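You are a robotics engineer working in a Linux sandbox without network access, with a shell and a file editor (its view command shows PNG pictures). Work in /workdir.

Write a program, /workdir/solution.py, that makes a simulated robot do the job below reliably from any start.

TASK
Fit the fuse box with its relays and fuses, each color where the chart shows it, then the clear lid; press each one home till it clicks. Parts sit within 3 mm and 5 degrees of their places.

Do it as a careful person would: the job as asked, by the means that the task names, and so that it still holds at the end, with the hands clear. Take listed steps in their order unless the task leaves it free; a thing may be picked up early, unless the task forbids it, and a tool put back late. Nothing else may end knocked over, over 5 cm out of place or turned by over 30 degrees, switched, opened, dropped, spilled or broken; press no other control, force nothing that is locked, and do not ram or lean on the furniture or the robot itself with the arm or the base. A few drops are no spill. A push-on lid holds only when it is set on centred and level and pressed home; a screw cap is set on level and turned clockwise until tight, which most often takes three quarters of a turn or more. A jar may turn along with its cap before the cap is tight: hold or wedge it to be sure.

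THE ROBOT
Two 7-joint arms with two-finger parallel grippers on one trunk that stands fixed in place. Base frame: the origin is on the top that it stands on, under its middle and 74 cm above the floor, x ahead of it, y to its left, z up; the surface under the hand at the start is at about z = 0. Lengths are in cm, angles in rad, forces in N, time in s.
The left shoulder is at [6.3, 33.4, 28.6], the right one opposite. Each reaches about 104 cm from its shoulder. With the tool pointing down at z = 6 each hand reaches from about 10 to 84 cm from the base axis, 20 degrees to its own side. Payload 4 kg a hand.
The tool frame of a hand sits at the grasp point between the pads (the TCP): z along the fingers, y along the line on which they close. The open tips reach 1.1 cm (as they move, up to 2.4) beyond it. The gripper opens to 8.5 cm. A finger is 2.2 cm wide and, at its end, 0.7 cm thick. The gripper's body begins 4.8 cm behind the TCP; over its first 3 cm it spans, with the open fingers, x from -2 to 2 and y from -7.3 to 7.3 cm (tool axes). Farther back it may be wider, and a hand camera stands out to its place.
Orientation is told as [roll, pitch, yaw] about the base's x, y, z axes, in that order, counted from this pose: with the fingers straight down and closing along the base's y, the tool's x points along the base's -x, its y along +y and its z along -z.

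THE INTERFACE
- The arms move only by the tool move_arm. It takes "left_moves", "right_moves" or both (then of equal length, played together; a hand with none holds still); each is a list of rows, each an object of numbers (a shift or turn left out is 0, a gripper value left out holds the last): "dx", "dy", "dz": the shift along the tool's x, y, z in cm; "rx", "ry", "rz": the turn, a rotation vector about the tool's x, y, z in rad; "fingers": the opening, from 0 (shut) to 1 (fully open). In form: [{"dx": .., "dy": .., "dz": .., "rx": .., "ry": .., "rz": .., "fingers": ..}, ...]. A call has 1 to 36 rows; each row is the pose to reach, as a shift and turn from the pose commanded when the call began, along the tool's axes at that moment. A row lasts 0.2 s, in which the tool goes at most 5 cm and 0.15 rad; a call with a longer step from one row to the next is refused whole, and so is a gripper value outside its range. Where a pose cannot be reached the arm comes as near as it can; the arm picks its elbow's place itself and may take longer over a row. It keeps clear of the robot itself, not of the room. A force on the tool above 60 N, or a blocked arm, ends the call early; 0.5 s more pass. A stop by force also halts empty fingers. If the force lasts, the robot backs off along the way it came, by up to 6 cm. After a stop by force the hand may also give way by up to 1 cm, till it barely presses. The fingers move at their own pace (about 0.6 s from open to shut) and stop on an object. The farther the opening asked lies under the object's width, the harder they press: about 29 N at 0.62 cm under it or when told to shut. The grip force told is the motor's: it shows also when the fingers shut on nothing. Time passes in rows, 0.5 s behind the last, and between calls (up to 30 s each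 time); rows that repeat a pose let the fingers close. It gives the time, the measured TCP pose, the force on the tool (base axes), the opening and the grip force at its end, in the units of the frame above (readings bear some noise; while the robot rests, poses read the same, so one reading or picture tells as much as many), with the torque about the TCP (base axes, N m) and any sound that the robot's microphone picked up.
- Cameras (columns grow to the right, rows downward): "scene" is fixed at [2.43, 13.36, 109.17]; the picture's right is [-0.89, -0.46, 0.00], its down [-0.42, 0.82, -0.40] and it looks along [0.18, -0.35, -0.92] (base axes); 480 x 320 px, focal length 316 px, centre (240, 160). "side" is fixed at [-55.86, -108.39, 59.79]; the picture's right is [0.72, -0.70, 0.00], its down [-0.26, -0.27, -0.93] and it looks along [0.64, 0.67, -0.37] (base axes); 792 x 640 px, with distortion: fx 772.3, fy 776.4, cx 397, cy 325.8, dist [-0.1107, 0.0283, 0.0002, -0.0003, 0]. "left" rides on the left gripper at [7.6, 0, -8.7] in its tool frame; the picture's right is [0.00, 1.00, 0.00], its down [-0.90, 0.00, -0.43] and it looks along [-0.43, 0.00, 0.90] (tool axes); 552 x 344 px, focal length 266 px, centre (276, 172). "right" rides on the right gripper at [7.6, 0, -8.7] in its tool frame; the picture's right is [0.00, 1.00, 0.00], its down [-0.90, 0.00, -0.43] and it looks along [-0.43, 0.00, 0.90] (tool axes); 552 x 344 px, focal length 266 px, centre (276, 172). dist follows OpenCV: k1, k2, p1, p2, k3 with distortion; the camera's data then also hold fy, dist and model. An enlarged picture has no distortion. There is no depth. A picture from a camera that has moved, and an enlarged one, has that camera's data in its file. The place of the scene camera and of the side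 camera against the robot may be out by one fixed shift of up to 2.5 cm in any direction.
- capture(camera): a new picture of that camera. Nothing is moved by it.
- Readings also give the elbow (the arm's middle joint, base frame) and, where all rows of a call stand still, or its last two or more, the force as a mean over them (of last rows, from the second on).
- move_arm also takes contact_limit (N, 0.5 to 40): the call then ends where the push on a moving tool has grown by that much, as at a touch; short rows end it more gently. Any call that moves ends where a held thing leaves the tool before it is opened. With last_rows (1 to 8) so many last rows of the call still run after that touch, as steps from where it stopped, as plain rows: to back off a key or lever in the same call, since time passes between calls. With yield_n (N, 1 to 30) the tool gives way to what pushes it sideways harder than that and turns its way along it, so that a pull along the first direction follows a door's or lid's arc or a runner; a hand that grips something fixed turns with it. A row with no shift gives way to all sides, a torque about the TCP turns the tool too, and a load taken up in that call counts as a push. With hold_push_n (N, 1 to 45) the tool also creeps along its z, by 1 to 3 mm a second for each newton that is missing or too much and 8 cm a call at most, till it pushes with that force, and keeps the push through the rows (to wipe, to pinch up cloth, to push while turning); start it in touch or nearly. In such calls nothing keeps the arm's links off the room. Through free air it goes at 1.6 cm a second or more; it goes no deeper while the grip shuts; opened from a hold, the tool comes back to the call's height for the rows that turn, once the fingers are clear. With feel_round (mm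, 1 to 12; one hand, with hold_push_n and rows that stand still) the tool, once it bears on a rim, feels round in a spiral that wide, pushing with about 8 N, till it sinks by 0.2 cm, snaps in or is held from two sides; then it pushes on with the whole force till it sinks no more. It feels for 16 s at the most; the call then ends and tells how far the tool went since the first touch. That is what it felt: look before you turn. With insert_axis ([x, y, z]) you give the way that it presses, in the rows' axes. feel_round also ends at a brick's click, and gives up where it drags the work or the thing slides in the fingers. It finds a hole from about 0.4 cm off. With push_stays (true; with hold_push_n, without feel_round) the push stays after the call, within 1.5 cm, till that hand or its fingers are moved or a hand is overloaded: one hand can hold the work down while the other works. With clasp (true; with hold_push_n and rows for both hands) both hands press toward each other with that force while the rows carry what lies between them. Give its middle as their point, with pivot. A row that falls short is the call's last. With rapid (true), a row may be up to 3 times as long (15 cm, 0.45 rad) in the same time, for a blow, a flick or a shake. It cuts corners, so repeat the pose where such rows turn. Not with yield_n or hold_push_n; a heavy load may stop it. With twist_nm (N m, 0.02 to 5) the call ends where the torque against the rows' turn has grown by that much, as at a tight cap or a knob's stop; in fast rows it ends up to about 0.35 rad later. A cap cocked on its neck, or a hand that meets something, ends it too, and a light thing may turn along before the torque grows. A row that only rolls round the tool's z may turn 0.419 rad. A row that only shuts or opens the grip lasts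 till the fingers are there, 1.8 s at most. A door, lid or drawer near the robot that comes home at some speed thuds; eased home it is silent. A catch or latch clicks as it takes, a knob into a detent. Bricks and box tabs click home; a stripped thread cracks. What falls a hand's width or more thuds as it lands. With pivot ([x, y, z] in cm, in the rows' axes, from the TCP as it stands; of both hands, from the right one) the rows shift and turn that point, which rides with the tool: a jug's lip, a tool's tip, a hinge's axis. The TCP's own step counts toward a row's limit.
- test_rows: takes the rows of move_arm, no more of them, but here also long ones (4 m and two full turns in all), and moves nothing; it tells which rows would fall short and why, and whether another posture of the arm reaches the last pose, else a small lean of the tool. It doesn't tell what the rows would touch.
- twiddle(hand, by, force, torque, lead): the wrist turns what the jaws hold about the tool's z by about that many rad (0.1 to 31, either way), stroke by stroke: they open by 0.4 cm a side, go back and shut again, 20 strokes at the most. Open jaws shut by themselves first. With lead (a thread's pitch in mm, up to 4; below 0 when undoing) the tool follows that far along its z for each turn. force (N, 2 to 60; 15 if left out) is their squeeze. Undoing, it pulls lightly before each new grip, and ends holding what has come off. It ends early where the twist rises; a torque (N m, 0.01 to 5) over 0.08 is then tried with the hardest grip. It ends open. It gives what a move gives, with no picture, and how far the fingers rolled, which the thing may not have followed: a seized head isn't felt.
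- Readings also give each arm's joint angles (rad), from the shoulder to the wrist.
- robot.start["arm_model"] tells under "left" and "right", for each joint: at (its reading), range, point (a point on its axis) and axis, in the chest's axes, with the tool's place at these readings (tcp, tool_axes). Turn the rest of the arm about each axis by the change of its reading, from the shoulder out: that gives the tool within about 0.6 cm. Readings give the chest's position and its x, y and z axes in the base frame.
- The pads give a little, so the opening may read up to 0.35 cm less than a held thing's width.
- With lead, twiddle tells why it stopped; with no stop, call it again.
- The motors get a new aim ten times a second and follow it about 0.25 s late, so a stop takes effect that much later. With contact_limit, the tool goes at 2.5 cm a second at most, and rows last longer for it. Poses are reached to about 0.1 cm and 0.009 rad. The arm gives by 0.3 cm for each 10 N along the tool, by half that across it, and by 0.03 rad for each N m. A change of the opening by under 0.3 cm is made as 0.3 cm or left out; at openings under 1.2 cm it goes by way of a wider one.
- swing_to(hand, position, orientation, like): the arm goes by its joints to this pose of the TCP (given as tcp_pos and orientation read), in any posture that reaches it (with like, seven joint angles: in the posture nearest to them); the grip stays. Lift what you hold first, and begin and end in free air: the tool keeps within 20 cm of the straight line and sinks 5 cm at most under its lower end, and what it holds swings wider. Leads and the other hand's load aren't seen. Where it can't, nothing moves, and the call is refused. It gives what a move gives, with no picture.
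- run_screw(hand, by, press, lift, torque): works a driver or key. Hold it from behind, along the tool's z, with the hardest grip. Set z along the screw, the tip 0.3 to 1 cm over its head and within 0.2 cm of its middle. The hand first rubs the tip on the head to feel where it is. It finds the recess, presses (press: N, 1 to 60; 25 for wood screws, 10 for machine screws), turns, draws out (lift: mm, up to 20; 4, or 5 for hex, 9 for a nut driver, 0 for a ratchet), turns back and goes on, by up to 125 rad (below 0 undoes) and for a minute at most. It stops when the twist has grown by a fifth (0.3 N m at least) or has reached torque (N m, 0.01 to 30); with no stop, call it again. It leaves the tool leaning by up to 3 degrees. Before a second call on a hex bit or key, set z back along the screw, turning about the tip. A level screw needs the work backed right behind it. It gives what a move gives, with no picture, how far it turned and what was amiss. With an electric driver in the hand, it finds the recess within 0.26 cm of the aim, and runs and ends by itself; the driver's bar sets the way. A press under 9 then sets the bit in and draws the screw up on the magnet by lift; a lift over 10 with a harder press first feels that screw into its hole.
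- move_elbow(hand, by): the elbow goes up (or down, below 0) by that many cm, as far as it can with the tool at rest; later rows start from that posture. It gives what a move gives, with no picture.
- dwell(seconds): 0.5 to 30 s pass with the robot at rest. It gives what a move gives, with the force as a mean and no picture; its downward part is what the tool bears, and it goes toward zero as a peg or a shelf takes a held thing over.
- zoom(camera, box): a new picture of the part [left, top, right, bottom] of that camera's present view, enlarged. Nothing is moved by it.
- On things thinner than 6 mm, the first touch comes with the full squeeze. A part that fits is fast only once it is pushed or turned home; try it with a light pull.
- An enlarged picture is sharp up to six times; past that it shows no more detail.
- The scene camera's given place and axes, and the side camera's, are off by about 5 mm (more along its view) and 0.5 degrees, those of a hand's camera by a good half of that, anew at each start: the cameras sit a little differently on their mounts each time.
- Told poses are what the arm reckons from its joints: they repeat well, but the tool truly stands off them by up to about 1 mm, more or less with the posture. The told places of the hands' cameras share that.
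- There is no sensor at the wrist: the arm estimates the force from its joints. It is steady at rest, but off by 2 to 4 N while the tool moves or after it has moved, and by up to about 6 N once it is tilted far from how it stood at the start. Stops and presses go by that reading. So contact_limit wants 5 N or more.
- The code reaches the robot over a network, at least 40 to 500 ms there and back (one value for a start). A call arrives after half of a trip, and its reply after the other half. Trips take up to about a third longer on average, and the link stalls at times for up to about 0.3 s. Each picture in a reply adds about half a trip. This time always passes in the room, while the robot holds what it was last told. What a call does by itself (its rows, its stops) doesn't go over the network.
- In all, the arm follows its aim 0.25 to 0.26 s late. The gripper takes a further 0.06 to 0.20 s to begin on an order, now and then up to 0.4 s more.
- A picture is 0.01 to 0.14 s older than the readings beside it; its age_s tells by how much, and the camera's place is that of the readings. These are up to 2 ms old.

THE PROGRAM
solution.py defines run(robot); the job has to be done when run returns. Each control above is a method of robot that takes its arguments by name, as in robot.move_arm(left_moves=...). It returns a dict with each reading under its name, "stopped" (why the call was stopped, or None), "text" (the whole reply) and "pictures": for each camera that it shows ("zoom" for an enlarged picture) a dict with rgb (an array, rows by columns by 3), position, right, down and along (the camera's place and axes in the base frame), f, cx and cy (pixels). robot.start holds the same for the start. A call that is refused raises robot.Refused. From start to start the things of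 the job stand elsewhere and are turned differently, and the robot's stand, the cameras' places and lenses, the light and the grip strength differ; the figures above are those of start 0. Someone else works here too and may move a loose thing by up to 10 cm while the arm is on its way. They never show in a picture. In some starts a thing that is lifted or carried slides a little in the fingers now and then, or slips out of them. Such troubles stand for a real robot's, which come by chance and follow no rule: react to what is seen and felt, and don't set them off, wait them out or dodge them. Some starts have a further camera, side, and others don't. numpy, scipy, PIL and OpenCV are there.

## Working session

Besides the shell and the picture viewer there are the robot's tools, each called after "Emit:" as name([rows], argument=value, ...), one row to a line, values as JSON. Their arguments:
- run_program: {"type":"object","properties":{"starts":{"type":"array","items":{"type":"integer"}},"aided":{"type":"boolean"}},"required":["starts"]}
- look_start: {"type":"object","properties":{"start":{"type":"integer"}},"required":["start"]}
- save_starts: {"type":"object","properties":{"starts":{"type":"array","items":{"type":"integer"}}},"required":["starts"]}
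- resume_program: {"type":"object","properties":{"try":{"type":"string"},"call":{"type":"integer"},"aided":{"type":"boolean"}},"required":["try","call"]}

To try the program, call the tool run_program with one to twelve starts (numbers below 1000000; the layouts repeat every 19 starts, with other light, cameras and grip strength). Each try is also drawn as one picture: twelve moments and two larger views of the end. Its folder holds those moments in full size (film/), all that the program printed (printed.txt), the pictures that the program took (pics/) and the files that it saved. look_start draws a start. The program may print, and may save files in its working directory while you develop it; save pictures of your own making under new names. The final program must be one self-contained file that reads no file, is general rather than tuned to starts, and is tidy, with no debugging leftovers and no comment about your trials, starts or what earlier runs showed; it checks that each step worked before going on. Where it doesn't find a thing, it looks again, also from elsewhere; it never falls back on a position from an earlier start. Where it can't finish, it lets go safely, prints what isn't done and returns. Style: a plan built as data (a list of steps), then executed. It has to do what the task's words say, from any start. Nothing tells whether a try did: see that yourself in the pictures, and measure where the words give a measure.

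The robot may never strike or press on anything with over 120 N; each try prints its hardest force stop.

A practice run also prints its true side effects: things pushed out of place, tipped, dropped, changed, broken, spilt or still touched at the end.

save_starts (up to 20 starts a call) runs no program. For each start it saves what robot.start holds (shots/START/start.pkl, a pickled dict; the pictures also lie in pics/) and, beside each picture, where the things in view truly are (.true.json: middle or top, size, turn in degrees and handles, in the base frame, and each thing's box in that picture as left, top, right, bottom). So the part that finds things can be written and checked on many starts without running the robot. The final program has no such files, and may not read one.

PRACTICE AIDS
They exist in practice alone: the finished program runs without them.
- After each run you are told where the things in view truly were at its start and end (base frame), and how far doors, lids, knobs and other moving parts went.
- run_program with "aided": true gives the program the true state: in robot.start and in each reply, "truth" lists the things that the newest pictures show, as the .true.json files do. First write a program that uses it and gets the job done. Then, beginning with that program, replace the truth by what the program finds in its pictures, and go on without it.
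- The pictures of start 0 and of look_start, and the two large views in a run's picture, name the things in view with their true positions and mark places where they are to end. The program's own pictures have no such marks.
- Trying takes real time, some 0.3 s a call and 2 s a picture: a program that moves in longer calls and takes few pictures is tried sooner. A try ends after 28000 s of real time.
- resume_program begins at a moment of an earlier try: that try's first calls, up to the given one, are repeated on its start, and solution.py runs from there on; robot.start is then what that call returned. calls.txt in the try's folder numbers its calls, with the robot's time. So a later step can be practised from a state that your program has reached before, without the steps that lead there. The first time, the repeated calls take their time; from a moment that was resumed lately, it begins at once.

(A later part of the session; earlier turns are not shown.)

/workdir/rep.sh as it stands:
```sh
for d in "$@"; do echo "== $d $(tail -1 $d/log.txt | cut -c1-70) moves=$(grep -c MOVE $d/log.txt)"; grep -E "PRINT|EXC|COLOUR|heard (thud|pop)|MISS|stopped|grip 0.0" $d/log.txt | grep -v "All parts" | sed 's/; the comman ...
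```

Emit:
run_program(starts=[40,42,48,49,50,52,55,56,39,45,46,53], aided=true)

```text
start 40: the program ran to its end; ended at 4862 s after 2054 calls; force stops 0; side effects: none; picture: runs/023_start40/film.png
truly, at the start (base frame, cm): green fuse middle [28.4, -20.7, 0.7], turned -114.0 degrees; pink fuse middle [31.7, -2.0, 0.7], turned 110.0 degrees; red fuse middle [1.8, -23.5, 0.7], turned -37.0 degrees; blue fuse middle [21.6, -20.9, 0.7], turned -23.0 degrees; yellow fuse middle [29.8, 27.9, 0.7], turned 55.0 degrees; blue fuse middle [13.3, 0.2, 0.7], turned 152.0 degrees; pink fuse middle [33.1, 11.7, 0.7], turned -83.0 degrees; yellow fuse middle [26.2, -7.1, 0.7], turned 169.0 degrees; red fuse middle [9.3, 5.3, 0.7], turned 157.0 degrees; green fuse middle [5.0, -7.5, 0.7], turned -30.0 degrees; gray relay middle [23.4, 36.1, 1.2], turned -16.0 degrees; orange relay middle [6.7, 50.1, 1.2], turned 42.0 degrees; white relay middle [32.3, 35.5, 1.2], turned -101.0 degrees; gray relay middle [7.0, 11.2, 1.2], turned 166.0 degrees; clear lid middle [40.4, 53.1, 2.9], turned 57.0 degrees; fuse chart middle [51.1, 11.0, 13.3], turned -84.0 degrees
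truly, at the end (base frame, cm): green fuse middle [14.4, 9.8, 4.3], turned 90.0 degrees; pink fuse middle [14.4, 20.6, 4.2], turned 90.0 degrees; red fuse middle [14.4, 13.4, 4.2], turned 90.0 degrees; blue fuse middle [14.4, 24.2, 4.2], turned -89.0 degrees; yellow fuse middle [18.8, 9.8, 4.2], turned -90.0 degrees; blue fuse middle [18.8, 13.4, 4.2], turned 90.0 degrees; pink fuse middle [18.8, 20.6, 4.2], turned 90.0 degrees; yellow fuse middle [14.4, 17.0, 4.2], turned -90.0 degrees; red fuse middle [18.8, 17.0, 4.2], turned -90.0 degrees; green fuse middle [18.8, 24.2, 4.2], turned -90.0 degrees; gray relay middle [23.5, 24.2, 4.8], turned -90.0 degrees; orange relay middle [23.5, 19.4, 4.8], turned -90.0 degrees; white relay middle [23.5, 14.6, 4.8], turned 90.0 degrees; gray relay middle [23.5, 9.8, 4.8], turned -90.0 degrees; clear lid middle [19.0, 17.0, 6.2], turned 90.0 degrees
All parts and the lid have clicked home.

start 42: the program ran to its end; ended at 1683 s after 724 calls; force stops 0; side effects: none; picture: runs/023_start42/film.png
truly, at the start (base frame, cm): green fuse middle [16.0, 16.9, 0.7], turned 54.0 degrees; pink fuse middle [26.0, -3.8, 0.7], turned 96.0 degrees; red fuse middle [14.3, 6.8, 0.7], turned -2.0 degrees; blue fuse middle [39.4, -16.1, 0.7], turned -16.0 degrees; yellow fuse middle [23.3, 12.5, 0.7], turned -110.0 degrees; blue fuse middle [39.1, 4.8, 0.7], turned -50.0 degrees; pink fuse middle [40.3, 10.2, 0.7], turned 110.0 degrees; yellow fuse middle [18.5, 10.6, 0.7], turned 92.0 degrees; red fuse middle [34.0, -6.3, 0.7], turned 48.0 degrees; green fuse middle [28.6, -21.5, 0.7], turned 86.0 degrees; gray relay middle [22.7, 49.5, 1.2], turned 125.0 degrees; orange relay middle [12.4, 64.5, 1.2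], turned 141.0 degrees; white relay middle [16.8, 27.0, 1.2], turned 34.0 degrees; gray relay middle [25.8, 61.6, 1.2], turned -53.0 degrees; clear lid middle [50.3, 61.1, 2.9], turned -124.0 degrees; fuse chart middle [58.7, 22.6, 13.3], turned -88.0 degrees
truly, at the end (base frame, cm): green fuse middle [28.8, 34.2, 4.2], turned -90.0 degrees; pink fuse middle [24.4, 30.6, 4.2], turned -90.0 degrees; red fuse middle [28.8, 27.0, 4.2], turned -90.0 degrees; blue fuse middle [24.4, 34.2, 4.2], turned -90.0 degrees; yellow fuse middle [28.8, 19.8, 4.2], turned -90.0 degrees; blue fuse middle [28.8, 23.4, 4.2], turned -90.0 degrees; pink fuse middle [28.8, 30.6, 4.2], turned -90.0 degrees; yellow fuse middle [24.4, 27.0, 4.2], turned -90.0 degrees; red fuse middle [24.4, 23.4, 4.2], turned -90.0 degrees; green fuse middle [24.4, 19.8, 4.2], turned -90.0 degrees; gray relay middle [33.5, 34.2, 4.8], turned -90.0 degrees; orange relay middle [12.4, 64.5, 1.2], turned 141.0 degrees; white relay middle [33.5, 24.6, 4.8], turned -90.0 degrees; gray relay middle [25.8, 61.6, 1.2], turned -53.0 degrees; clear lid middle [50.3, 61.1, 2.9], turned -124.0 degrees; cork gasket middle [24.0, -68.0, 1.8], turned -90.0 degrees
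Not fitted: orange relay, gray relay, lid.

start 48: the program ran to its end; ended at 4023 s after 2052 calls; force stops 0; side effects: none; picture: runs/023_start48/film.png
truly, at the start (base frame, cm): green fuse middle [41.8, -5.1, 0.7], turned 98.0 degrees; pink fuse middle [27.4, 27.6, 0.7], turned -174.0 degrees; red fuse middle [28.0, -12.3, 0.7], turned -9.0 degrees; blue fuse middle [33.2, 9.0, 0.7], turned 149.0 degrees; yellow fuse middle [46.9, -8.1, 0.7], turned -28.0 degrees; blue fuse middle [16.6, 14.5, 0.7], turned -162.0 degrees; pink fuse middle [20.5, -0.2, 0.7], turned -67.0 degrees; yellow fuse middle [39.6, 17.1, 0.7], turned -30.0 degrees; red fuse middle [24.7, 0.4, 0.7], turned -176.0 degrees; green fuse middle [6.4, 12.1, 0.7], turned -91.0 degrees; gray relay middle [72.4, 23.3, 1.2], turned 30.0 degrees; orange relay middle [53.1, 21.9, 1.2], turned 122.0 degrees; white relay middle [46.3, 26.5, 1.2], turned -136.0 degrees; gray relay middle [64.7, 15.3, 1.2], turned -85.0 degrees; clear lid middle [92.1, 4.8, 2.9], turned 30.0 degrees; fuse chart middle [56.9, -28.4, 13.3], turned 176.0 degrees
truly, at the end (base frame, cm): green fuse middle [59.2, 6.2, 4.2], turned 0.0 degrees; pink fuse middle [55.6, 10.6, 4.2], turned -180.0 degrees; red fuse middle [48.4, 10.6, 4.2], turned 0.0 degrees; blue fuse middle [48.4, 6.2, 4.2], turned -180.0 degrees; yellow fuse middle [47.7, 23.7, 1.5], turned -150.0 degrees; blue fuse middle [59.2, 10.6, 4.2], turned -180.0 degrees; pink fuse middle [55.6, 6.2, 4.2], turned 0.0 degrees; yellow fuse middle [52.0, 10.6, 4.2], turned -180.0 degrees; red fuse middle [52.0, 6.1, 4.3], turned -180.0 degrees; green fuse middle [44.8, 10.6, 4.3], turned -180.0 degrees; gray relay middle [44.8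, 1.5, 4.8], turned 180.0 degrees; orange relay middle [54.4, 1.5, 4.8], turned -180.0 degrees; white relay middle [49.6, 1.5, 4.8], turned -180.0 degrees; gray relay middle [59.2, 1.5, 4.8], turned 180.0 degrees; clear lid middle [52.0, 6.0, 6.2], turned 180.0 degrees
All parts and the lid have clicked home.

start 49: the program ran to its end; ended at 3366 s after 1676 calls; force stops 0; side effects: none; picture: runs/023_start49/film.png
truly, at the start (base frame, cm): green fuse middle [27.2, -7.7, 0.7], turned -107.0 degrees; pink fuse middle [14.3, 2.4, 0.7], turned -176.0 degrees; red fuse middle [20.3, 9.7, 0.7], turned -73.0 degrees; blue fuse middle [43.7, -7.9, 0.7], turned -7.0 degrees; yellow fuse middle [35.0, -4.9, 0.7], turned 86.0 degrees; blue fuse middle [50.5, 17.3, 0.7], turned 86.0 degrees; pink fuse middle [31.2, 12.0, 0.7], turned 67.0 degrees; yellow fuse middle [27.7, 26.0, 0.7], turned -15.0 degrees; red fuse middle [9.9, 14.9, 0.7], turned -5.0 degrees; green fuse middle [22.1, 26.1, 0.7], turned -78.0 degrees; gray relay middle [87.3, 27.7, 1.2], turned -18.0 degrees; orange relay middle [56.9, 22.5, 1.2], turned -25.0 degrees; white relay middle [95.7, 6.0, 1.2], turned 72.0 degrees; gray relay middle [73.0, 17.0, 1.2], turned 29.0 degrees; clear lid middle [79.7, 1.0, 2.9], turned 99.0 degrees; fuse chart middle [46.1, -29.0, 13.3], turned 169.0 degrees
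truly, at the end (base frame, cm): green fuse middle [59.2, 6.2, 4.2], turned -180.0 degrees; pink fuse middle [55.6, 10.6, 4.2], turned 180.0 degrees; red fuse middle [52.0, 6.2, 4.2], turned -179.0 degrees; blue fuse middle [59.2, 10.6, 4.3], turned -179.0 degrees; yellow fuse middle [44.8, 6.2, 4.2], turned 180.0 degrees; blue fuse middle [48.4, 6.2, 4.2], turned -180.0 degrees; pink fuse middle [55.6, 6.2, 4.2], turned -179.0 degrees; yellow fuse middle [52.0, 10.6, 4.2], turned -180.0 degrees; red fuse middle [48.4, 10.6, 4.2], turned 0.0 degrees; green fuse middle [44.8, 10.6, 4.2], turned 180.0 degrees; gray relay middle [44.8, 1.5, 4.8], turned 180.0 degrees; orange relay middle [54.4, 1.5, 4.8], turned -180.0 degrees; white relay middle [49.6, 1.5, 4.8], turned 180.0 degrees; gray relay middle [59.2, 1.5, 4.8], turned 180.0 degrees; clear lid middle [56.9, 1.4, 6.9], turned -24.0 degrees
Not fitted: lid.

start 50: the program ran to its end; ended at 3555 s after 1563 calls; force stops 0; side effects: none; picture: runs/023_start50/film.png
truly, at the start (base frame, cm): green fuse middle [27.0, 2.5, 0.7], turned 175.0 degrees; pink fuse middle [31.7, 3.4, 0.7], turned -108.0 degrees; red fuse middle [27.0, 8.8, 0.7], turned 88.0 degrees; blue fuse middle [51.4, 15.4, 0.7], turned -113.0 degrees; yellow fuse middle [34.2, 14.1, 0.7], turned 12.0 degrees; blue fuse middle [21.8, 3.4, 0.7], turned -135.0 degrees; pink fuse middle [43.2, -4.6, 0.7], turned 138.0 degrees; yellow fuse middle [11.4, 7.8, 0.7], turned -152.0 degrees; red fuse middle [34.7, -1.0, 0.7], turned 176.0 degrees; green fuse middle [36.3, 30.1, 0.7], turned -59.0 degrees; gray relay middle [63.1, -3.8, 1.2], turned -57.0 degrees; orange relay middle [48.1, 30.3, 1.2], turned 17.0 degrees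; white relay middle [72.3, 30.0, 1.2], turned 126.0 degrees; gray relay middle [61.0, 23.5, 1.2], turned 61.0 degrees; clear lid middle [84.8, -2.3, 2.9], turned 19.0 degrees; fuse chart middle [55.7, -25.5, 13.3], turned -177.0 degrees
truly, at the end (base frame, cm): green fuse middle [59.2, 6.2, 4.2], turned -180.0 degrees; pink fuse middle [55.6, 10.6, 4.2], turned 180.0 degrees; red fuse middle [48.4, 10.6, 4.2], turned -180.0 degrees; blue fuse middle [48.4, 6.2, 4.2], turned -180.0 degrees; yellow fuse middle [44.8, 6.2, 4.2], turned -179.0 degrees; blue fuse middle [59.2, 10.6, 4.2], turned 180.0 degrees; pink fuse middle [55.6, 6.2, 4.2], turned -180.0 degrees; yellow fuse middle [52.0, 10.6, 4.2], turned -180.0 degrees; red fuse middle [52.0, 6.2, 4.2], turned 180.0 degrees; green fuse middle [44.8, 10.6, 4.3], turned -180.0 degrees; gray relay middle [59.2, 1.5, 4.8], turned 180.0 degrees; orange relay middle [54.4, 1.5, 4.8], turned 180.0 degrees; white relay middle [49.6, 1.5, 4.8], turned 180.0 degrees; gray relay middle [44.8, 1.5, 4.8], turned -180.0 degrees; clear lid middle [52.0, 6.0, 6.2], turned 180.0 degrees
All parts and the lid have clicked home.

start 52: the program ran to its end; ended at 3094 s after 1464 calls; force stops 0; side effects: none; picture: runs/023_start52/film.png
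truly, at the start (base frame, cm): green fuse middle [43.8, 29.5, 0.7], turned -31.0 degrees; pink fuse middle [30.1, -8.3, 0.7], turned 153.0 degrees; red fuse middle [33.6, 8.9, 0.7], turned -22.0 degrees; blue fuse middle [20.0, 28.7, 0.7], turned 62.0 degrees; yellow fuse middle [30.7, 18.6, 0.7], turned -110.0 degrees; blue fuse middle [48.1, -5.3, 0.7], turned 104.0 degrees; pink fuse middle [35.5, -9.2, 0.7], turned -25.0 degrees; yellow fuse middle [37.8, -3.5, 0.7], turned 96.0 degrees; red fuse middle [27.8, 1.4, 0.7], turned 95.0 degrees; green fuse middle [38.8, 12.0, 0.7], turned -78.0 degrees; gray relay middle [73.6, 10.9, 1.2], turned 140.0 degrees; orange relay middle [60.6, -7.6, 1.2], turned -166.0 degrees; white relay middle [70.8, -1.5, 1.2], turned 84.0 degrees; gray relay middle [52.3, 16.6, 1.2], turned 162.0 degrees; clear lid middle [90.9, 3.5, 2.9], turned -23.0 degrees; fuse chart middle [44.1, -26.7, 13.3], turned 172.0 degrees
truly, at the end (base frame, cm): green fuse middle [44.8, 10.6, 4.2], turned 180.0 degrees; pink fuse middle [55.6, 10.6, 4.2], turned 180.0 degrees; red fuse middle [52.0, 6.2, 4.2], turned -180.0 degrees; blue fuse middle [59.2, 10.6, 4.2], turned -180.0 degrees; yellow fuse middle [52.0, 10.6, 4.2], turned 180.0 degrees; blue fuse middle [48.4, 6.2, 4.2], turned 0.0 degrees; pink fuse middle [55.6, 6.2, 4.2], turned 179.0 degrees; yellow fuse middle [44.8, 6.2, 4.2], turned 180.0 degrees; red fuse middle [48.4, 10.6, 4.2], turned 0.0 degrees; green fuse middle [59.2, 6.2, 4.2], turned -180.0 degrees; gray relay middle [44.8, 1.5, 4.8], turned 180.0 degrees; orange relay middle [54.4, 1.5, 4.8], turned 0.0 degrees; white relay middle [49.6, 1.5, 4.8], turned 180.0 degrees; gray relay middle [59.2, 1.5, 4.8], turned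 180.0 degrees; clear lid middle [52.0, 6.0, 6.2], turned 0.0 degrees
All parts and the lid have clicked home.

start 55: the program ran to its end; ended at 2653 s after 1391 calls; force stops 0; side effects: none; picture: runs/023_start55/film.png
truly, at the start (base frame, cm): green fuse middle [45.1, -39.6, 0.7], turned 176.0 degrees; pink fuse middle [35.3, -16.3, 0.7], turned -137.0 degrees; red fuse middle [22.3, 17.3, 0.7], turned -29.0 degrees; blue fuse middle [36.8, -25.2, 0.7], turned -16.0 degrees; yellow fuse middle [37.4, -11.1, 0.7], turned -162.0 degrees; blue fuse middle [30.5, -25.7, 0.7], turned 125.0 degrees; pink fuse middle [15.9, -33.8, 0.7], turned 143.0 degrees; yellow fuse middle [22.3, -27.9, 0.7], turned -120.0 degrees; red fuse middle [44.5, -3.3, 0.7], turned -21.0 degrees; green fuse middle [11.7, -5.5, 0.7], turned 149.0 degrees; gray relay middle [8.6, 23.8, 1.2], turned -129.0 degrees; orange relay middle [19.0, -6.1, 1.2], turned 7.0 degrees; white relay middle [32.8, 49.1, 1.2], turned 134.0 degrees; gray relay middle [39.4, -1.7, 1.2], turned -50.0 degrees; clear lid middle [45.0, 27.2, 2.9], turned -122.0 degrees; fuse chart middle [62.4, -11.1, 13.3], turned -74.0 degrees
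truly, at the end (base frame, cm): green fuse middle [24.4, -5.2, 4.2], turned -90.0 degrees; pink fuse middle [28.8, 5.6, 4.2], turned -90.0 degrees; red fuse middle [24.3, -1.6, 4.3], turned 91.0 degrees; blue fuse middle [24.4, 9.2, 4.2], turned -90.0 degrees; yellow fuse middle [28.8, -5.2, 4.2], turned -90.0 degrees; blue fuse middle [28.8, -1.6, 4.2], turned -90.0 degrees; pink fuse middle [24.4, 5.6, 4.2], turned -90.0 degrees; yellow fuse middle [24.4, 2.0, 4.2], turned 90.0 degrees; red fuse middle [28.8, 2.0, 4.2], turned -90.0 degrees; green fuse middle [28.8, 9.2, 4.2], turned -90.0 degrees; gray relay middle [33.5, -5.2, 4.8], turned -90.0 degrees; orange relay middle [33.5, 4.4, 4.8], turned 90.0 degrees; white relay middle [33.5, -0.4, 4.8], turned -90.0 degrees; gray relay middle [33.5, 9.2, 4.8], turned -90.0 degrees; clear lid middle [29.0, 2.0, 6.3], turned -90.0 degrees
Not fitted: lid.

start 56: the program ran to its end; ended at 3053 s after 1452 calls; force stops 0; side effects: none; picture: runs/023_start56/film.png
truly, at the start (base frame, cm): green fuse middle [31.7, -25.6, 0.7], turned -28.0 degrees; pink fuse middle [27.4, -10.3, 0.7], turned 4.0 degrees; red fuse middle [17.2, 20.9, 0.7], turned -33.0 degrees; blue fuse middle [24.5, -33.5, 0.7], turned -100.0 degrees; yellow fuse middle [38.7, 3.9, 0.7], turned -53.0 degrees; blue fuse middle [21.8, -9.1, 0.7], turned 138.0 degrees; pink fuse middle [45.0, -2.4, 0.7], turned -96.0 degrees; yellow fuse middle [46.3, 2.9, 0.7], turned -18.0 degrees; red fuse middle [40.6, 9.2, 0.7], turned 16.0 degrees; green fuse middle [21.0, -26.2, 0.7], turned 22.0 degrees; gray relay middle [20.3, 49.1, 1.2], turned 92.0 degrees; orange relay middle [16.6, 42.9, 1.2], turned 85.0 degrees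; white relay middle [20.2, 28.5, 1.2], turned -157.0 degrees; gray relay middle [27.4, 52.9, 1.2], turned -117.0 degrees; clear lid middle [36.7, 31.6, 2.9], turned -106.0 degrees; fuse chart middle [60.2, 3.3, 13.3], turned -92.0 degrees
truly, at the end (base frame, cm): green fuse middle [28.8, 14.2, 4.2], turned -90.0 degrees; pink fuse middle [28.8, 10.6, 4.2], turned -90.0 degrees; red fuse middle [24.4, 3.4, 4.2], turned -90.0 degrees; blue fuse middle [24.4, 14.2, 4.2], turned -90.0 degrees; yellow fuse middle [28.8, -0.2, 4.2], turned -90.0 degrees; blue fuse middle [28.8, 3.4, 4.2], turned -90.0 degrees; pink fuse middle [24.4, 10.6, 4.2], turned -90.0 degrees; yellow fuse middle [24.4, 7.0, 4.2], turned -90.0 degrees; red fuse middle [28.8, 7.0, 4.2], turned -90.0 degrees; green fuse middle [24.4, -0.2, 4.2], turned -90.0 degrees; gray relay middle [33.5, -0.2, 4.8], turned 90.0 degrees; orange relay middle [33.5, 9.4, 4.8], turned -90.0 degrees; white relay middle [33.5, 4.6, 4.8], turned 90.0 degrees; gray relay middle [33.5, 14.2, 4.8], turned 90.0 degrees; clear lid middle [29.0, 7.0, 6.2], turned -90.0 degrees
All parts and the lid have clicked home.

start 39: the program ran to its end; ended at 3218 s after 1542 calls; force stops 0; side effects: none; picture: runs/023_start39/film.png
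truly, at the start (base frame, cm): green fuse middle [24.0, -48.6, 0.7], turned -20.0 degrees; pink fuse middle [2.3, -21.5, 0.7], turned -64.0 degrees; red fuse middle [28.9, -27.5, 0.7], turned 75.0 degrees; blue fuse middle [40.5, -47.6, 0.7], turned 118.0 degrees; yellow fuse middle [14.8, -20.4, 0.7], turned -116.0 degrees; blue fuse middle [32.8, -34.9, 0.7], turned 170.0 degrees; pink fuse middle [19.6, -36.4, 0.7], turned 43.0 degrees; yellow fuse middle [34.7, -10.6, 0.7], turned 177.0 degrees; red fuse middle [20.9, -41.7, 0.7], turned -61.0 degrees; green fuse middle [31.1, -54.9, 0.7], turned 69.0 degrees; gray relay middle [2.3, 17.6, 1.2], turned 20.0 degrees; orange relay middle [12.1, -15.2, 1.2], turned -30.0 degrees; white relay middle [17.0, 21.9, 1.2], turned 124.0 degrees; gray relay middle [7.1, 8.0, 1.2], turned -105.0 degrees; clear lid middle [39.6, 17.2, 2.9], turned -95.0 degrees; fuse chart middle [48.2, -17.8, 13.3], turned -93.0 degrees
truly, at the end (base frame, cm): green fuse middle [23.8, -0.8, 4.2], turned 91.0 degrees; pink fuse middle [23.8, -4.4, 4.2], turned -90.0 degrees; red fuse middle [23.8, -8.0, 4.2], turned -90.0 degrees; blue fuse middle [19.4, -0.8, 4.2], turned -90.0 degrees; yellow fuse middle [19.4, -8.0, 4.2], turned -90.0 degrees; blue fuse middle [23.8, -11.6, 4.2], turned -90.0 degrees; pink fuse middle [19.4, -4.4, 4.2], turned -90.0 degrees; red fuse middle [19.4, -11.6, 4.2], turned -90.0 degrees; green fuse middle [19.4, -15.2, 4.2], turned -90.0 degrees; gray relay middle [28.5, -15.2, 4.8], turned -90.0 degrees; orange relay middle [28.5, -5.6, 4.8], turned 90.0 degrees; white relay middle [28.5, -10.4, 4.8], turned 90.0 degrees; gray relay middle [28.5, -0.8, 4.8], turned 90.0 degrees; clear lid middle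 [24.0, -8.0, 6.2], turned -90.0 degrees
All parts and the lid have clicked home.

start 45: the program ran to its end; ended at 2912 s after 1299 calls; force stops 0; side effects: none; picture: runs/023_start45/film.png
truly, at the start (base frame, cm): green fuse middle [20.8, -52.0, 0.7], turned 83.0 degrees; pink fuse middle [32.2, -27.6, 0.7], turned 6.0 degrees; red fuse middle [27.7, -37.3, 0.7], turned -61.0 degrees; blue fuse middle [23.6, -30.3, 0.7], turned 96.0 degrees; yellow fuse middle [37.1, -30.7, 0.7], turned -84.0 degrees; blue fuse middle [7.2, -46.3, 0.7], turned 99.0 degrees; pink fuse middle [39.6, -45.9, 0.7], turned -27.0 degrees; yellow fuse middle [6.3, -17.6, 0.7], turned 3.0 degrees; red fuse middle [14.7, -40.0, 0.7], turned -61.0 degrees; green fuse middle [17.7, -21.8, 0.7], turned 100.0 degrees; gray relay middle [32.8, 8.6, 1.2], turned -127.0 degrees; orange relay middle [39.4, -10.5, 1.2], turned -137.0 degrees; white relay middle [36.6, -0.7, 1.2], turned 144.0 degrees; gray relay middle [3.1, 10.1, 1.2], turned -15.0 degrees; clear lid middle [48.7, 26.4, 2.9], turned 11.0 degrees; fuse chart middle [57.9, -13.9, 13.3], turned -104.0 degrees
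truly, at the end (base frame, cm): green fuse middle [19.4, -15.2, 4.2], turned -90.0 degrees; pink fuse middle [23.8, -4.4, 4.2], turned -90.0 degrees; red fuse middle [23.8, -8.0, 4.3], turned -90.0 degrees; blue fuse middle [23.8, -11.6, 4.2], turned -90.0 degrees; yellow fuse middle [19.4, -8.0, 4.2], turned -90.0 degrees; blue fuse middle [19.4, -0.8, 4.2], turned -90.0 degrees; pink fuse middle [19.4, -4.4, 4.2], turned -90.0 degrees; yellow fuse middle [23.8, -15.2, 4.2], turned -90.0 degrees; red fuse middle [19.4, -11.6, 4.2], turned -90.0 degrees; green fuse middle [23.8, -0.8, 4.2], turned -90.0 degrees; gray relay middle [28.5, -0.8, 4.8], turned 90.0 degrees; orange relay middle [28.5, -5.6, 4.8], turned 90.0 degrees; white relay middle [28.5, -10.4, 4.8], turned -90.0 degrees; gray relay middle [28.5, -15.2, 4.8], turned -90.0 degrees; clear lid middle [24.0, -8.0, 6.2], turned -90.0 degrees
All parts and the lid have clicked home.

start 46: the program ran to its end; ended at 2610 s after 1369 calls; force stops 0; side effects: none; picture: runs/023_start46/film.png
truly, at the start (base frame, cm): green fuse middle [37.2, 30.6, 0.7], turned 176.0 degrees; pink fuse middle [29.3, -8.3, 0.7], turned 58.0 degrees; red fuse middle [1.0, 7.7, 0.7], turned 74.0 degrees; blue fuse middle [46.2, -7.6, 0.7], turned -84.0 degrees; yellow fuse middle [64.1, -3.1, 0.7], turned 90.0 degrees; blue fuse middle [36.6, -0.6, 0.7], turned -113.0 degrees; pink fuse middle [49.2, 22.2, 0.7], turned -139.0 degrees; yellow fuse middle [53.5, 27.9, 0.7], turned -179.0 degrees; red fuse middle [31.2, 11.8, 0.7], turned 138.0 degrees; green fuse middle [32.3, 5.5, 0.7], turned -80.0 degrees; gray relay middle [91.2, 17.3, 1.2], turned -176.0 degrees; orange relay middle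 [52.4, -8.5, 1.2], turned 84.0 degrees; white relay middle [57.8, 23.1, 1.2], turned 14.0 degrees; gray relay middle [74.8, 7.0, 1.2], turned -119.0 degrees; clear lid middle [82.3, -9.5, 2.9], turned -38.0 degrees; fuse chart middle [40.8, -27.0, 13.3], turned -178.0 degrees
truly, at the end (base frame, cm): green fuse middle [44.8, 10.6, 4.3], turned -180.0 degrees; pink fuse middle [55.6, 10.6, 4.2], turned -180.0 degrees; red fuse middle [48.4, 10.6, 4.2], turned -180.0 degrees; blue fuse middle [48.4, 6.2, 4.2], turned 180.0 degrees; yellow fuse middle [44.8, 6.2, 4.2], turned 180.0 degrees; blue fuse middle [59.2, 10.6, 4.2], turned 0.0 degrees; pink fuse middle [55.6, 6.2, 4.2], turned 180.0 degrees; yellow fuse middle [52.0, 10.6, 4.2], turned 180.0 degrees; red fuse middle [52.0, 6.2, 4.2], turned -180.0 degrees; green fuse middle [59.2, 6.2, 4.2], turned 180.0 degrees; gray relay middle [44.8, 1.5, 4.8], turned 180.0 degrees; orange relay middle [54.4, 1.5, 4.8], turned 180.0 degrees; white relay middle [49.6, 1.5, 4.8], turned 0.0 degrees; gray relay middle [59.2, 1.5, 4.8], turned -180.0 degrees; clear lid middle [52.0, 6.0, 6.2], turned 0.0 degrees; fuse chart middle [40.8, -27.0, 13.3], turned -178.0 degrees
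All parts and the lid have clicked home.

start 53: the program ran to its end; ended at 3363 s after 1636 calls; force stops 0; side effects: none; picture: runs/023_start53/film.png
truly, at the start (base frame, cm): green fuse middle [9.1, -4.1, 0.7], turned 177.0 degrees; pink fuse middle [42.4, 8.3, 0.7], turned 123.0 degrees; red fuse middle [9.5, -18.8, 0.7], turned 19.0 degrees; blue fuse middle [45.8, 2.8, 0.7], turned -178.0 degrees; yellow fuse middle [41.8, 20.1, 0.7], turned 154.0 degrees; blue fuse middle [32.1, -34.4, 0.7], turned -72.0 degrees; pink fuse middle [35.9, -8.7, 0.7], turned -142.0 degrees; yellow fuse middle [37.5, 2.6, 0.7], turned -32.0 degrees; red fuse middle [23.0, -10.7, 0.7], turned -30.0 degrees; green fuse middle [21.7, -3.0, 0.7], turned -153.0 degrees; gray relay middle [15.4, 37.1, 1.2], turned 41.0 degrees; orange relay middle [10.8, 13.9, 1.2], turned -66.0 degrees; white relay middle [40.3, 40.7, 1.2], turned -109.0 degrees; gray relay middle [45.3, 27.2, 1.2], turned -118.0 degrees; clear lid middle [39.0, 57.7, 2.9], turned 118.0 degrees; fuse chart middle [63.1, 6.5, 13.3], turned -100.0 degrees
truly, at the end (base frame, cm): green fuse middle [24.4, 9.8, 4.3], turned -90.0 degrees; pink fuse middle [28.8, 20.6, 4.2], turned -90.0 degrees; red fuse middle [24.4, 13.4, 4.2], turned -90.0 degrees; blue fuse middle [28.8, 13.4, 4.2], turned -90.0 degrees; yellow fuse middle [28.8, 9.8, 4.2], turned -90.0 degrees; blue fuse middle [24.4, 24.2, 4.3], turned -90.0 degrees; pink fuse middle [24.4, 20.6, 4.2], turned -90.0 degrees; yellow fuse middle [24.4, 17.0, 4.2], turned -90.0 degrees; red fuse middle [28.8, 17.0, 4.2], turned -90.0 degrees; green fuse middle [28.8, 24.2, 4.3], turned -90.0 degrees; gray relay middle [33.5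, 9.8, 4.8], turned -90.0 degrees; orange relay middle [33.5, 19.4, 4.8], turned -90.0 degrees; white relay middle [33.5, 14.6, 4.8], turned -90.0 degrees; gray relay middle [33.5, 24.3, 4.9], turned 90.0 degrees; clear lid middle [29.0, 17.0, 6.2], turned 90.0 degrees
All parts and the lid have clicked home.
```

```bash
cd /workdir; bash rep.sh runs/023_* 2>&1 | cut -c1-260 | head -150; wc -l src/*.py
```

```text
== runs/023_start39 [1539 3218s 2577r] PRINT All parts and the lid have clicked home. moves=52
[109 228s 198r] PRINT fit socket 1: the gray relay did not go into its socket
[194 441s 376r] PRINT fit socket 2: the orange relay did not go into its socket
[275 651s 540r] PRINT fit socket 3: the white relay did not go into its socket
[399 952s 784r] PRINT fit socket 5: the green fuse did not go into its socket
[788 1842s 1445r]   grip 0.0
[789 1843s 1445r] PRINT fit socket 13: the fingers did not close on the red fuse
[792 1847s 1449r] PRINT fit socket 13: the red fuse is not where it was
[887 2068s 1608r]   COLOUR gray -> white
[890 2073s 1615r]   COLOUR gray -> white
[917 2122s 1677r]   heard thud
[920 2126s 1678r]   grip 0.0
[922 2126s 1680r] PRINT fit the lid: forced drop
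[989 2229s 1775r]   COLOUR black -> None
[998 2237s 1805r]   COLOUR black -> None
[1027 2308s 1853r]   heard thud
[1030 2311s 1855r]   grip 0.0
[1032 2311s 1856r] PRINT fit the lid: forced drop
[1257 2707s 2173r]   COLOUR black -> None
[1282 2766s 2219r]   heard thud
[1285 2770s 2221r]   grip 0.0
[1287 2770s 2223r] PRINT fit the lid: forced drop
== runs/023_start40 [2051 4862s 3694r] PRINT All parts and the lid have clicked home. moves=63
[120 268s 209r]   stopped stopped (right hand): the held thing left the tool
[120 268s 209r]   MISS right [ -1.6  -11.68   0.93   0.01   0.    -0.81] [28.51 -2.23 11.98] [ 0.73  0.45 -0.27  2.    0.17  0.72  0.23] [-0.4, -0.3, 0.3] []
[121 271s 211r] PRINT fit socket 1: the right hand did not get there: stopped (right hand): the held thing left the tool
[296 742s 592r] PRINT fit socket 3: the white relay did not go into its socket
[319 799s 638r] PRINT fit socket 3: the white relay did not go into its socket
[323 806s 645r]   heard thud
[323 806s 645r]   stopped stopped in row 6 (right hand): the held thing left the tool
[323 806s 645r]   MISS right [ 0.04 -0.01 -5.02 -0.   -0.   -0.  ] [ 36.04 -11.96  11.72] [ 0.6   0.41 -0.01  2.05  0.    0.68 -0.08] [-0.6, -0.5, 0.8] []
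[323 806s 645r] PRINT fit socket 3: the right hand did not get there: stopped in row 6 (right hand): the held thing left the tool
[458 1163s 941r] PRINT fit socket 5: the green fuse did not go into its socket
[480 1213s 981r]   stopped stopped in row 16 (right hand): the held thing left the tool
[480 1213s 981r]   MISS right [ 0.05 -0.02  0.01 -0.   -0.   -0.  ] [18.8  24.3   8.27] [ 1.33  0.87 -0.04  1.26  0.03  1.02  0.2 ] [-1.0, -1.7, 0.0] []
[480 1213s 981r] PRINT fit socket 5: the right hand did not get there: stopped in row 16 (right hand): the held thing left the tool
[601 1515s 1228r]   stopped stopped (right hand): the held thing left the tool
[601 1515s 1228r]   MISS right [-0.8   2.86  1.59 -0.04  0.09 -0.06] [33.06  3.17  9.46] [ 0.5   0.67 -0.03  1.92 -0.87  0.82 -0.81] [-0.9, -1.2, 1.1] []
[602 1522s 1231r] PRINT fit socket 6: the right hand did not get there: stopped (right hand): the held thing left the tool
[747 1876s 1474r]   stopped stopped (right hand): the held thing left the tool
[747 1876s 1474r]   MISS right [ 0.04 -0.04 -0.02  0.    0.    0.  ] [18.79 13.45 15.85] [ 0.86  0.67 -0.72  1.59  0.49  1.07  1.43] [0.5, -1.6, 0.8] []
[748 1879s 1475r] PRINT fit socket 8: the right hand did not get there: stopped (right hand): the held thing left the tool
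[946 2396s 1965r]   heard thud
[946 2396s 1965r]   stopped stopped (right hand): the held thing left the tool
[946 2396s 1965r]   MISS right [-0.51 -4.62 -4.89 -0.11 -0.04 -1.05] [37.36 -2.38 27.46] [ 0.28  0.38 -0.03  1.75 -0.73  1.24  1.58] [-0.5, -1.2, 1.2] []
[947 2399s 1966r] PRINT fit socket 11: the right hand did not get there: stopped (right hand): the held thing left the tool
[1094 2755s 2256r]   stopped stopped in row 5 (right hand): the held thing left the tool
[1094 2755s 2256r]   MISS right [ 0.01 -0.08 -5.42  0.   -0.   -0.  ] [14.41 13.42 13.73] [ 0.94  0.69 -0.72  1.65  0.52  1.    1.3 ] [-0.9, -0.9, 0.3] []
[1094 2755s 2256r] PRINT fit socket 13: the right hand did not get there: stopped in row 5 (right hand): the held thing left the tool
[1222 3046s 2489r] PRINT fit socket 14: the green fuse did not go into its socket
[1273 3166s 2571r]   grip 0.0
[1275 3166s 2572r] PRINT fit the lid: forced drop
[1524 3716s 2938r]   grip 0.0
[1526 3716s 2939r] PRINT fit the lid: forced drop
[1550 3743s 2959r]   COLOUR black -> None
[1563 3771s 2985r]   COLOUR black -> None
[1567 3785s 2992r]   stopped stopped in row 7 (left hand): the held thing left the tool
[1567 3785s 2992r]   MISS left [ 0.04 -0.04 -0.07 -0.   -0.   -0.  ] [ 8.65  9.1  20.85] [ 1.06  0.58 -0.87  1.85  0.39  1.56  2.15] [0.0, 2.8, -2.6] []
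[1567 3785s 2992r] PRINT fit the lid: the left hand did not get there: stopped in row 7 (left hand): the held thing left the tool
[1765 4206s 3267r]   COLOUR black -> None
[1774 4217s 3280r]   COLOUR black -> None
[1780 4242s 3300r]   COLOUR black -> None
[1805 4307s 3339r]   heard thud
[1808 4311s 3341r]   grip 0.0
[1810 4311s 3342r] PRINT fit the lid: forced drop
== runs/023_start42 [722 1683s 1423r] PRINT Not fitted: orange relay, gray relay, lid. moves=71
[102 204s 180r] EXC Traceback (most recent call last):
[102 204s 180r] PRINT fit socket 2: 'cork'
[105 208s 184r] EXC Traceback (most recent call last):
[105 208s 184r] PRINT fit socket 2: 'cork'
[108 214s 188r] EXC Traceback (most recent call last):
[108 214s 188r] PRINT fit socket 2: 'cork'
[111 218s 191r] EXC Traceback (most recent call last):
[111 218s 191r] PRINT fit socket 2: 'cork'
[114 224s 196r] EXC Traceback (most recent call last):
[114 224s 196r] PRINT fit socket 2: 'cork'
[117 228s 200r] EXC Traceback (most recent call last):
[117 228s 200r] PRINT fit socket 2: 'cork'
[120 232s 204r] EXC Traceback (most recent call last):
[120 232s 204r] PRINT fit socket 2: 'cork'
[123 239s 209r] EXC Traceback (most recent call last):
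[123 239s 209r] PRINT fit socket 2: 'cork'
[193 405s 354r] EXC Traceback (most recent call last):
[193 405s 354r] PRINT fit socket 4: 'cork'
[198 416s 360r] EXC Traceback (most recent call last):
[198 416s 360r] PRINT fit socket 4: 'cork'
[202 424s 367r] EXC Traceback (most recent call last):
[202 424s 367r] PRINT fit socket 4: 'cork'
[206 434s 377r] EXC Traceback (most recent call last):
[206 434s 377r] PRINT fit socket 4: 'cork'
[211 444s 387r] EXC Traceback (most recent call last):
[211 444s 387r] PRINT fit socket 4: 'cork'
[215 460s 400r] EXC Traceback (most recent call last):
[215 460s 400r] PRINT fit socket 4: 'cork'
[219 466s 407r] EXC Traceback (most recent call last):
[219 466s 407r] PRINT fit socket 4: 'cork'
[223 473s 414r] EXC Traceback (most recent call last):
[223 473s 414r] PRINT fit socket 4: 'cork'
[667 1553s 1321r]   COLOUR green -> None
[677 1581s 1339r] EXC Traceback (most recent call last):
[677 1581s 1339r] PRINT fit what is left: 'cork'
[681 1588s 1344r] EXC Traceback (most recent call last):
[681 1588s 1344r] PRINT fit what is left: 'cork'
[685 1604s 1355r] EXC Traceback (most recent call last):
[685 1604s 1355r] PRINT fit what is left: 'cork'
[689 1611s 1361r] EXC Traceback (most recent call last):
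[689 1611s 1361r] PRINT fit what is left: 'cork'
[693 1621s 1367r] EXC Traceback (most recent call last):
[693 1621s 1367r] PRINT fit what is left: 'cork'
[697 1627s 1372r] EXC Traceback (most recent call last):
[697 1627s 1372r] PRINT fit what is left: 'cork'
[701 1636s 1379r] EXC Traceback (most recent call last):
[701 1636s 1379r] PRINT fit what is left: 'cork'
[705 1644s 1386r] EXC Traceback (most recent call last):
[705 1644s 1386r] PRINT fit what is left: 'cork'
[709 1652s 1396r] EXC Traceback (most recent call last):
[709 1652s 1396r] PRINT fit what is left: 'cork'
[713 1662s 1405r] EXC Traceback (most recent call last):
[713 1662s 1405r] PRINT fit what is left: 'cork'
[717 1670s 1413r] EXC Traceback (most recent call last):
[717 1670s 1413r] PRINT fit what is left: 'cork'
[721 1678s 1421r] EXC Traceback (most recent call last):
[721 1678s 1421r] PRINT fit what is left: 'cork'
[722 1683s 1423r] PRINT Not fitted: orange relay, gray relay, lid.
== runs/023_start45 [1299 2912s 2235r] PRINT All parts and the lid have clicked home. moves=46
[115 252s 202r] PRINT fit socket 1: the gray relay did not go into its socket
[152 340s 269r]   grip 0.0
[153 342s 270r] PRINT fit socket 2: the fingers did not close on the orange relay
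[156 348s 275r] PRINT fit socket 2: the orange relay is not where it was
[189 433s 344r] PRINT fit socket 2: the orange relay did not go into its socket
[773 1929s 1409r]   COLOUR gray -> white
[773 1929s 1409r]   COLOUR green -> None
[802 1988s 1456r]   grip 0.0
[804 1988s 1458r] PRINT fit the lid: forced drop
[938 2218s 1671r]   COLOUR black -> None
[978 2300s 1753r]   grip 0.0
[980 2300s 1755r] PRINT fit the lid: forced drop
[1004 2321s 1779r]   COLOUR black -> None
[1041 2407s 1846r]   heard thud
[1044 2411s 1848r]   grip 0.0
[1046 2411s 1849r] PRINT fit the lid: forced drop
== runs/023_start46 [1367 2610s 2150r] PRINT All parts and the lid have clicked home. moves=50
[235 501s 421r] PRINT fit socket 3: the white relay did not go into its socket
[236 502s 422r]   stopped stopped in row 5 (left hand): the held thing left the tool
[236 502s 422r]   MISS left [-0.13 -0.02  1.86 -0.01  0.   -0.  ] [49.57  1.67 15.3 ] [ 0.58  0.68 -0.06  1.4   0.04  1.07  0.92] [0.3, 0.5, -1.0] []
[236 502s 422r] PRINT fit socket 3: the left hand did not get there: stopped in row 5 (left hand): the held thing left the tool
[482 1036s 856r]   stopped stopped in row 1 (right hand): the held thing left the tool
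[482 1036s 856r]   MISS right [ 0.02 -0.05 -7.44  0.   -0.   -0.  ] [35.78 -0.28 10.09] [ 0.44  0.83 -0.01  1.57 -0.59  1.24 -0.63] [-0.1, -0.8, -1.3] []
[482 1036s 856r] PRINT fit socket 8: the right hand did not get there: stopped in row 1 (right hand): the held thing left the tool
[547 1137s 940r]   stopped stopped in row 5 (right hand): the held thing left the tool
   116 src/a_head.py
   251 src/b_arm.py
   242 src/c_see.py
   335 src/c_tparts.py
   133 src/d_rig.py
   271 src/e_place.py
   269 src/f_survey.py
   201 src/g_plan.py
   141 src/h_work.py
   160 src/i_job.py
  2119 total
```

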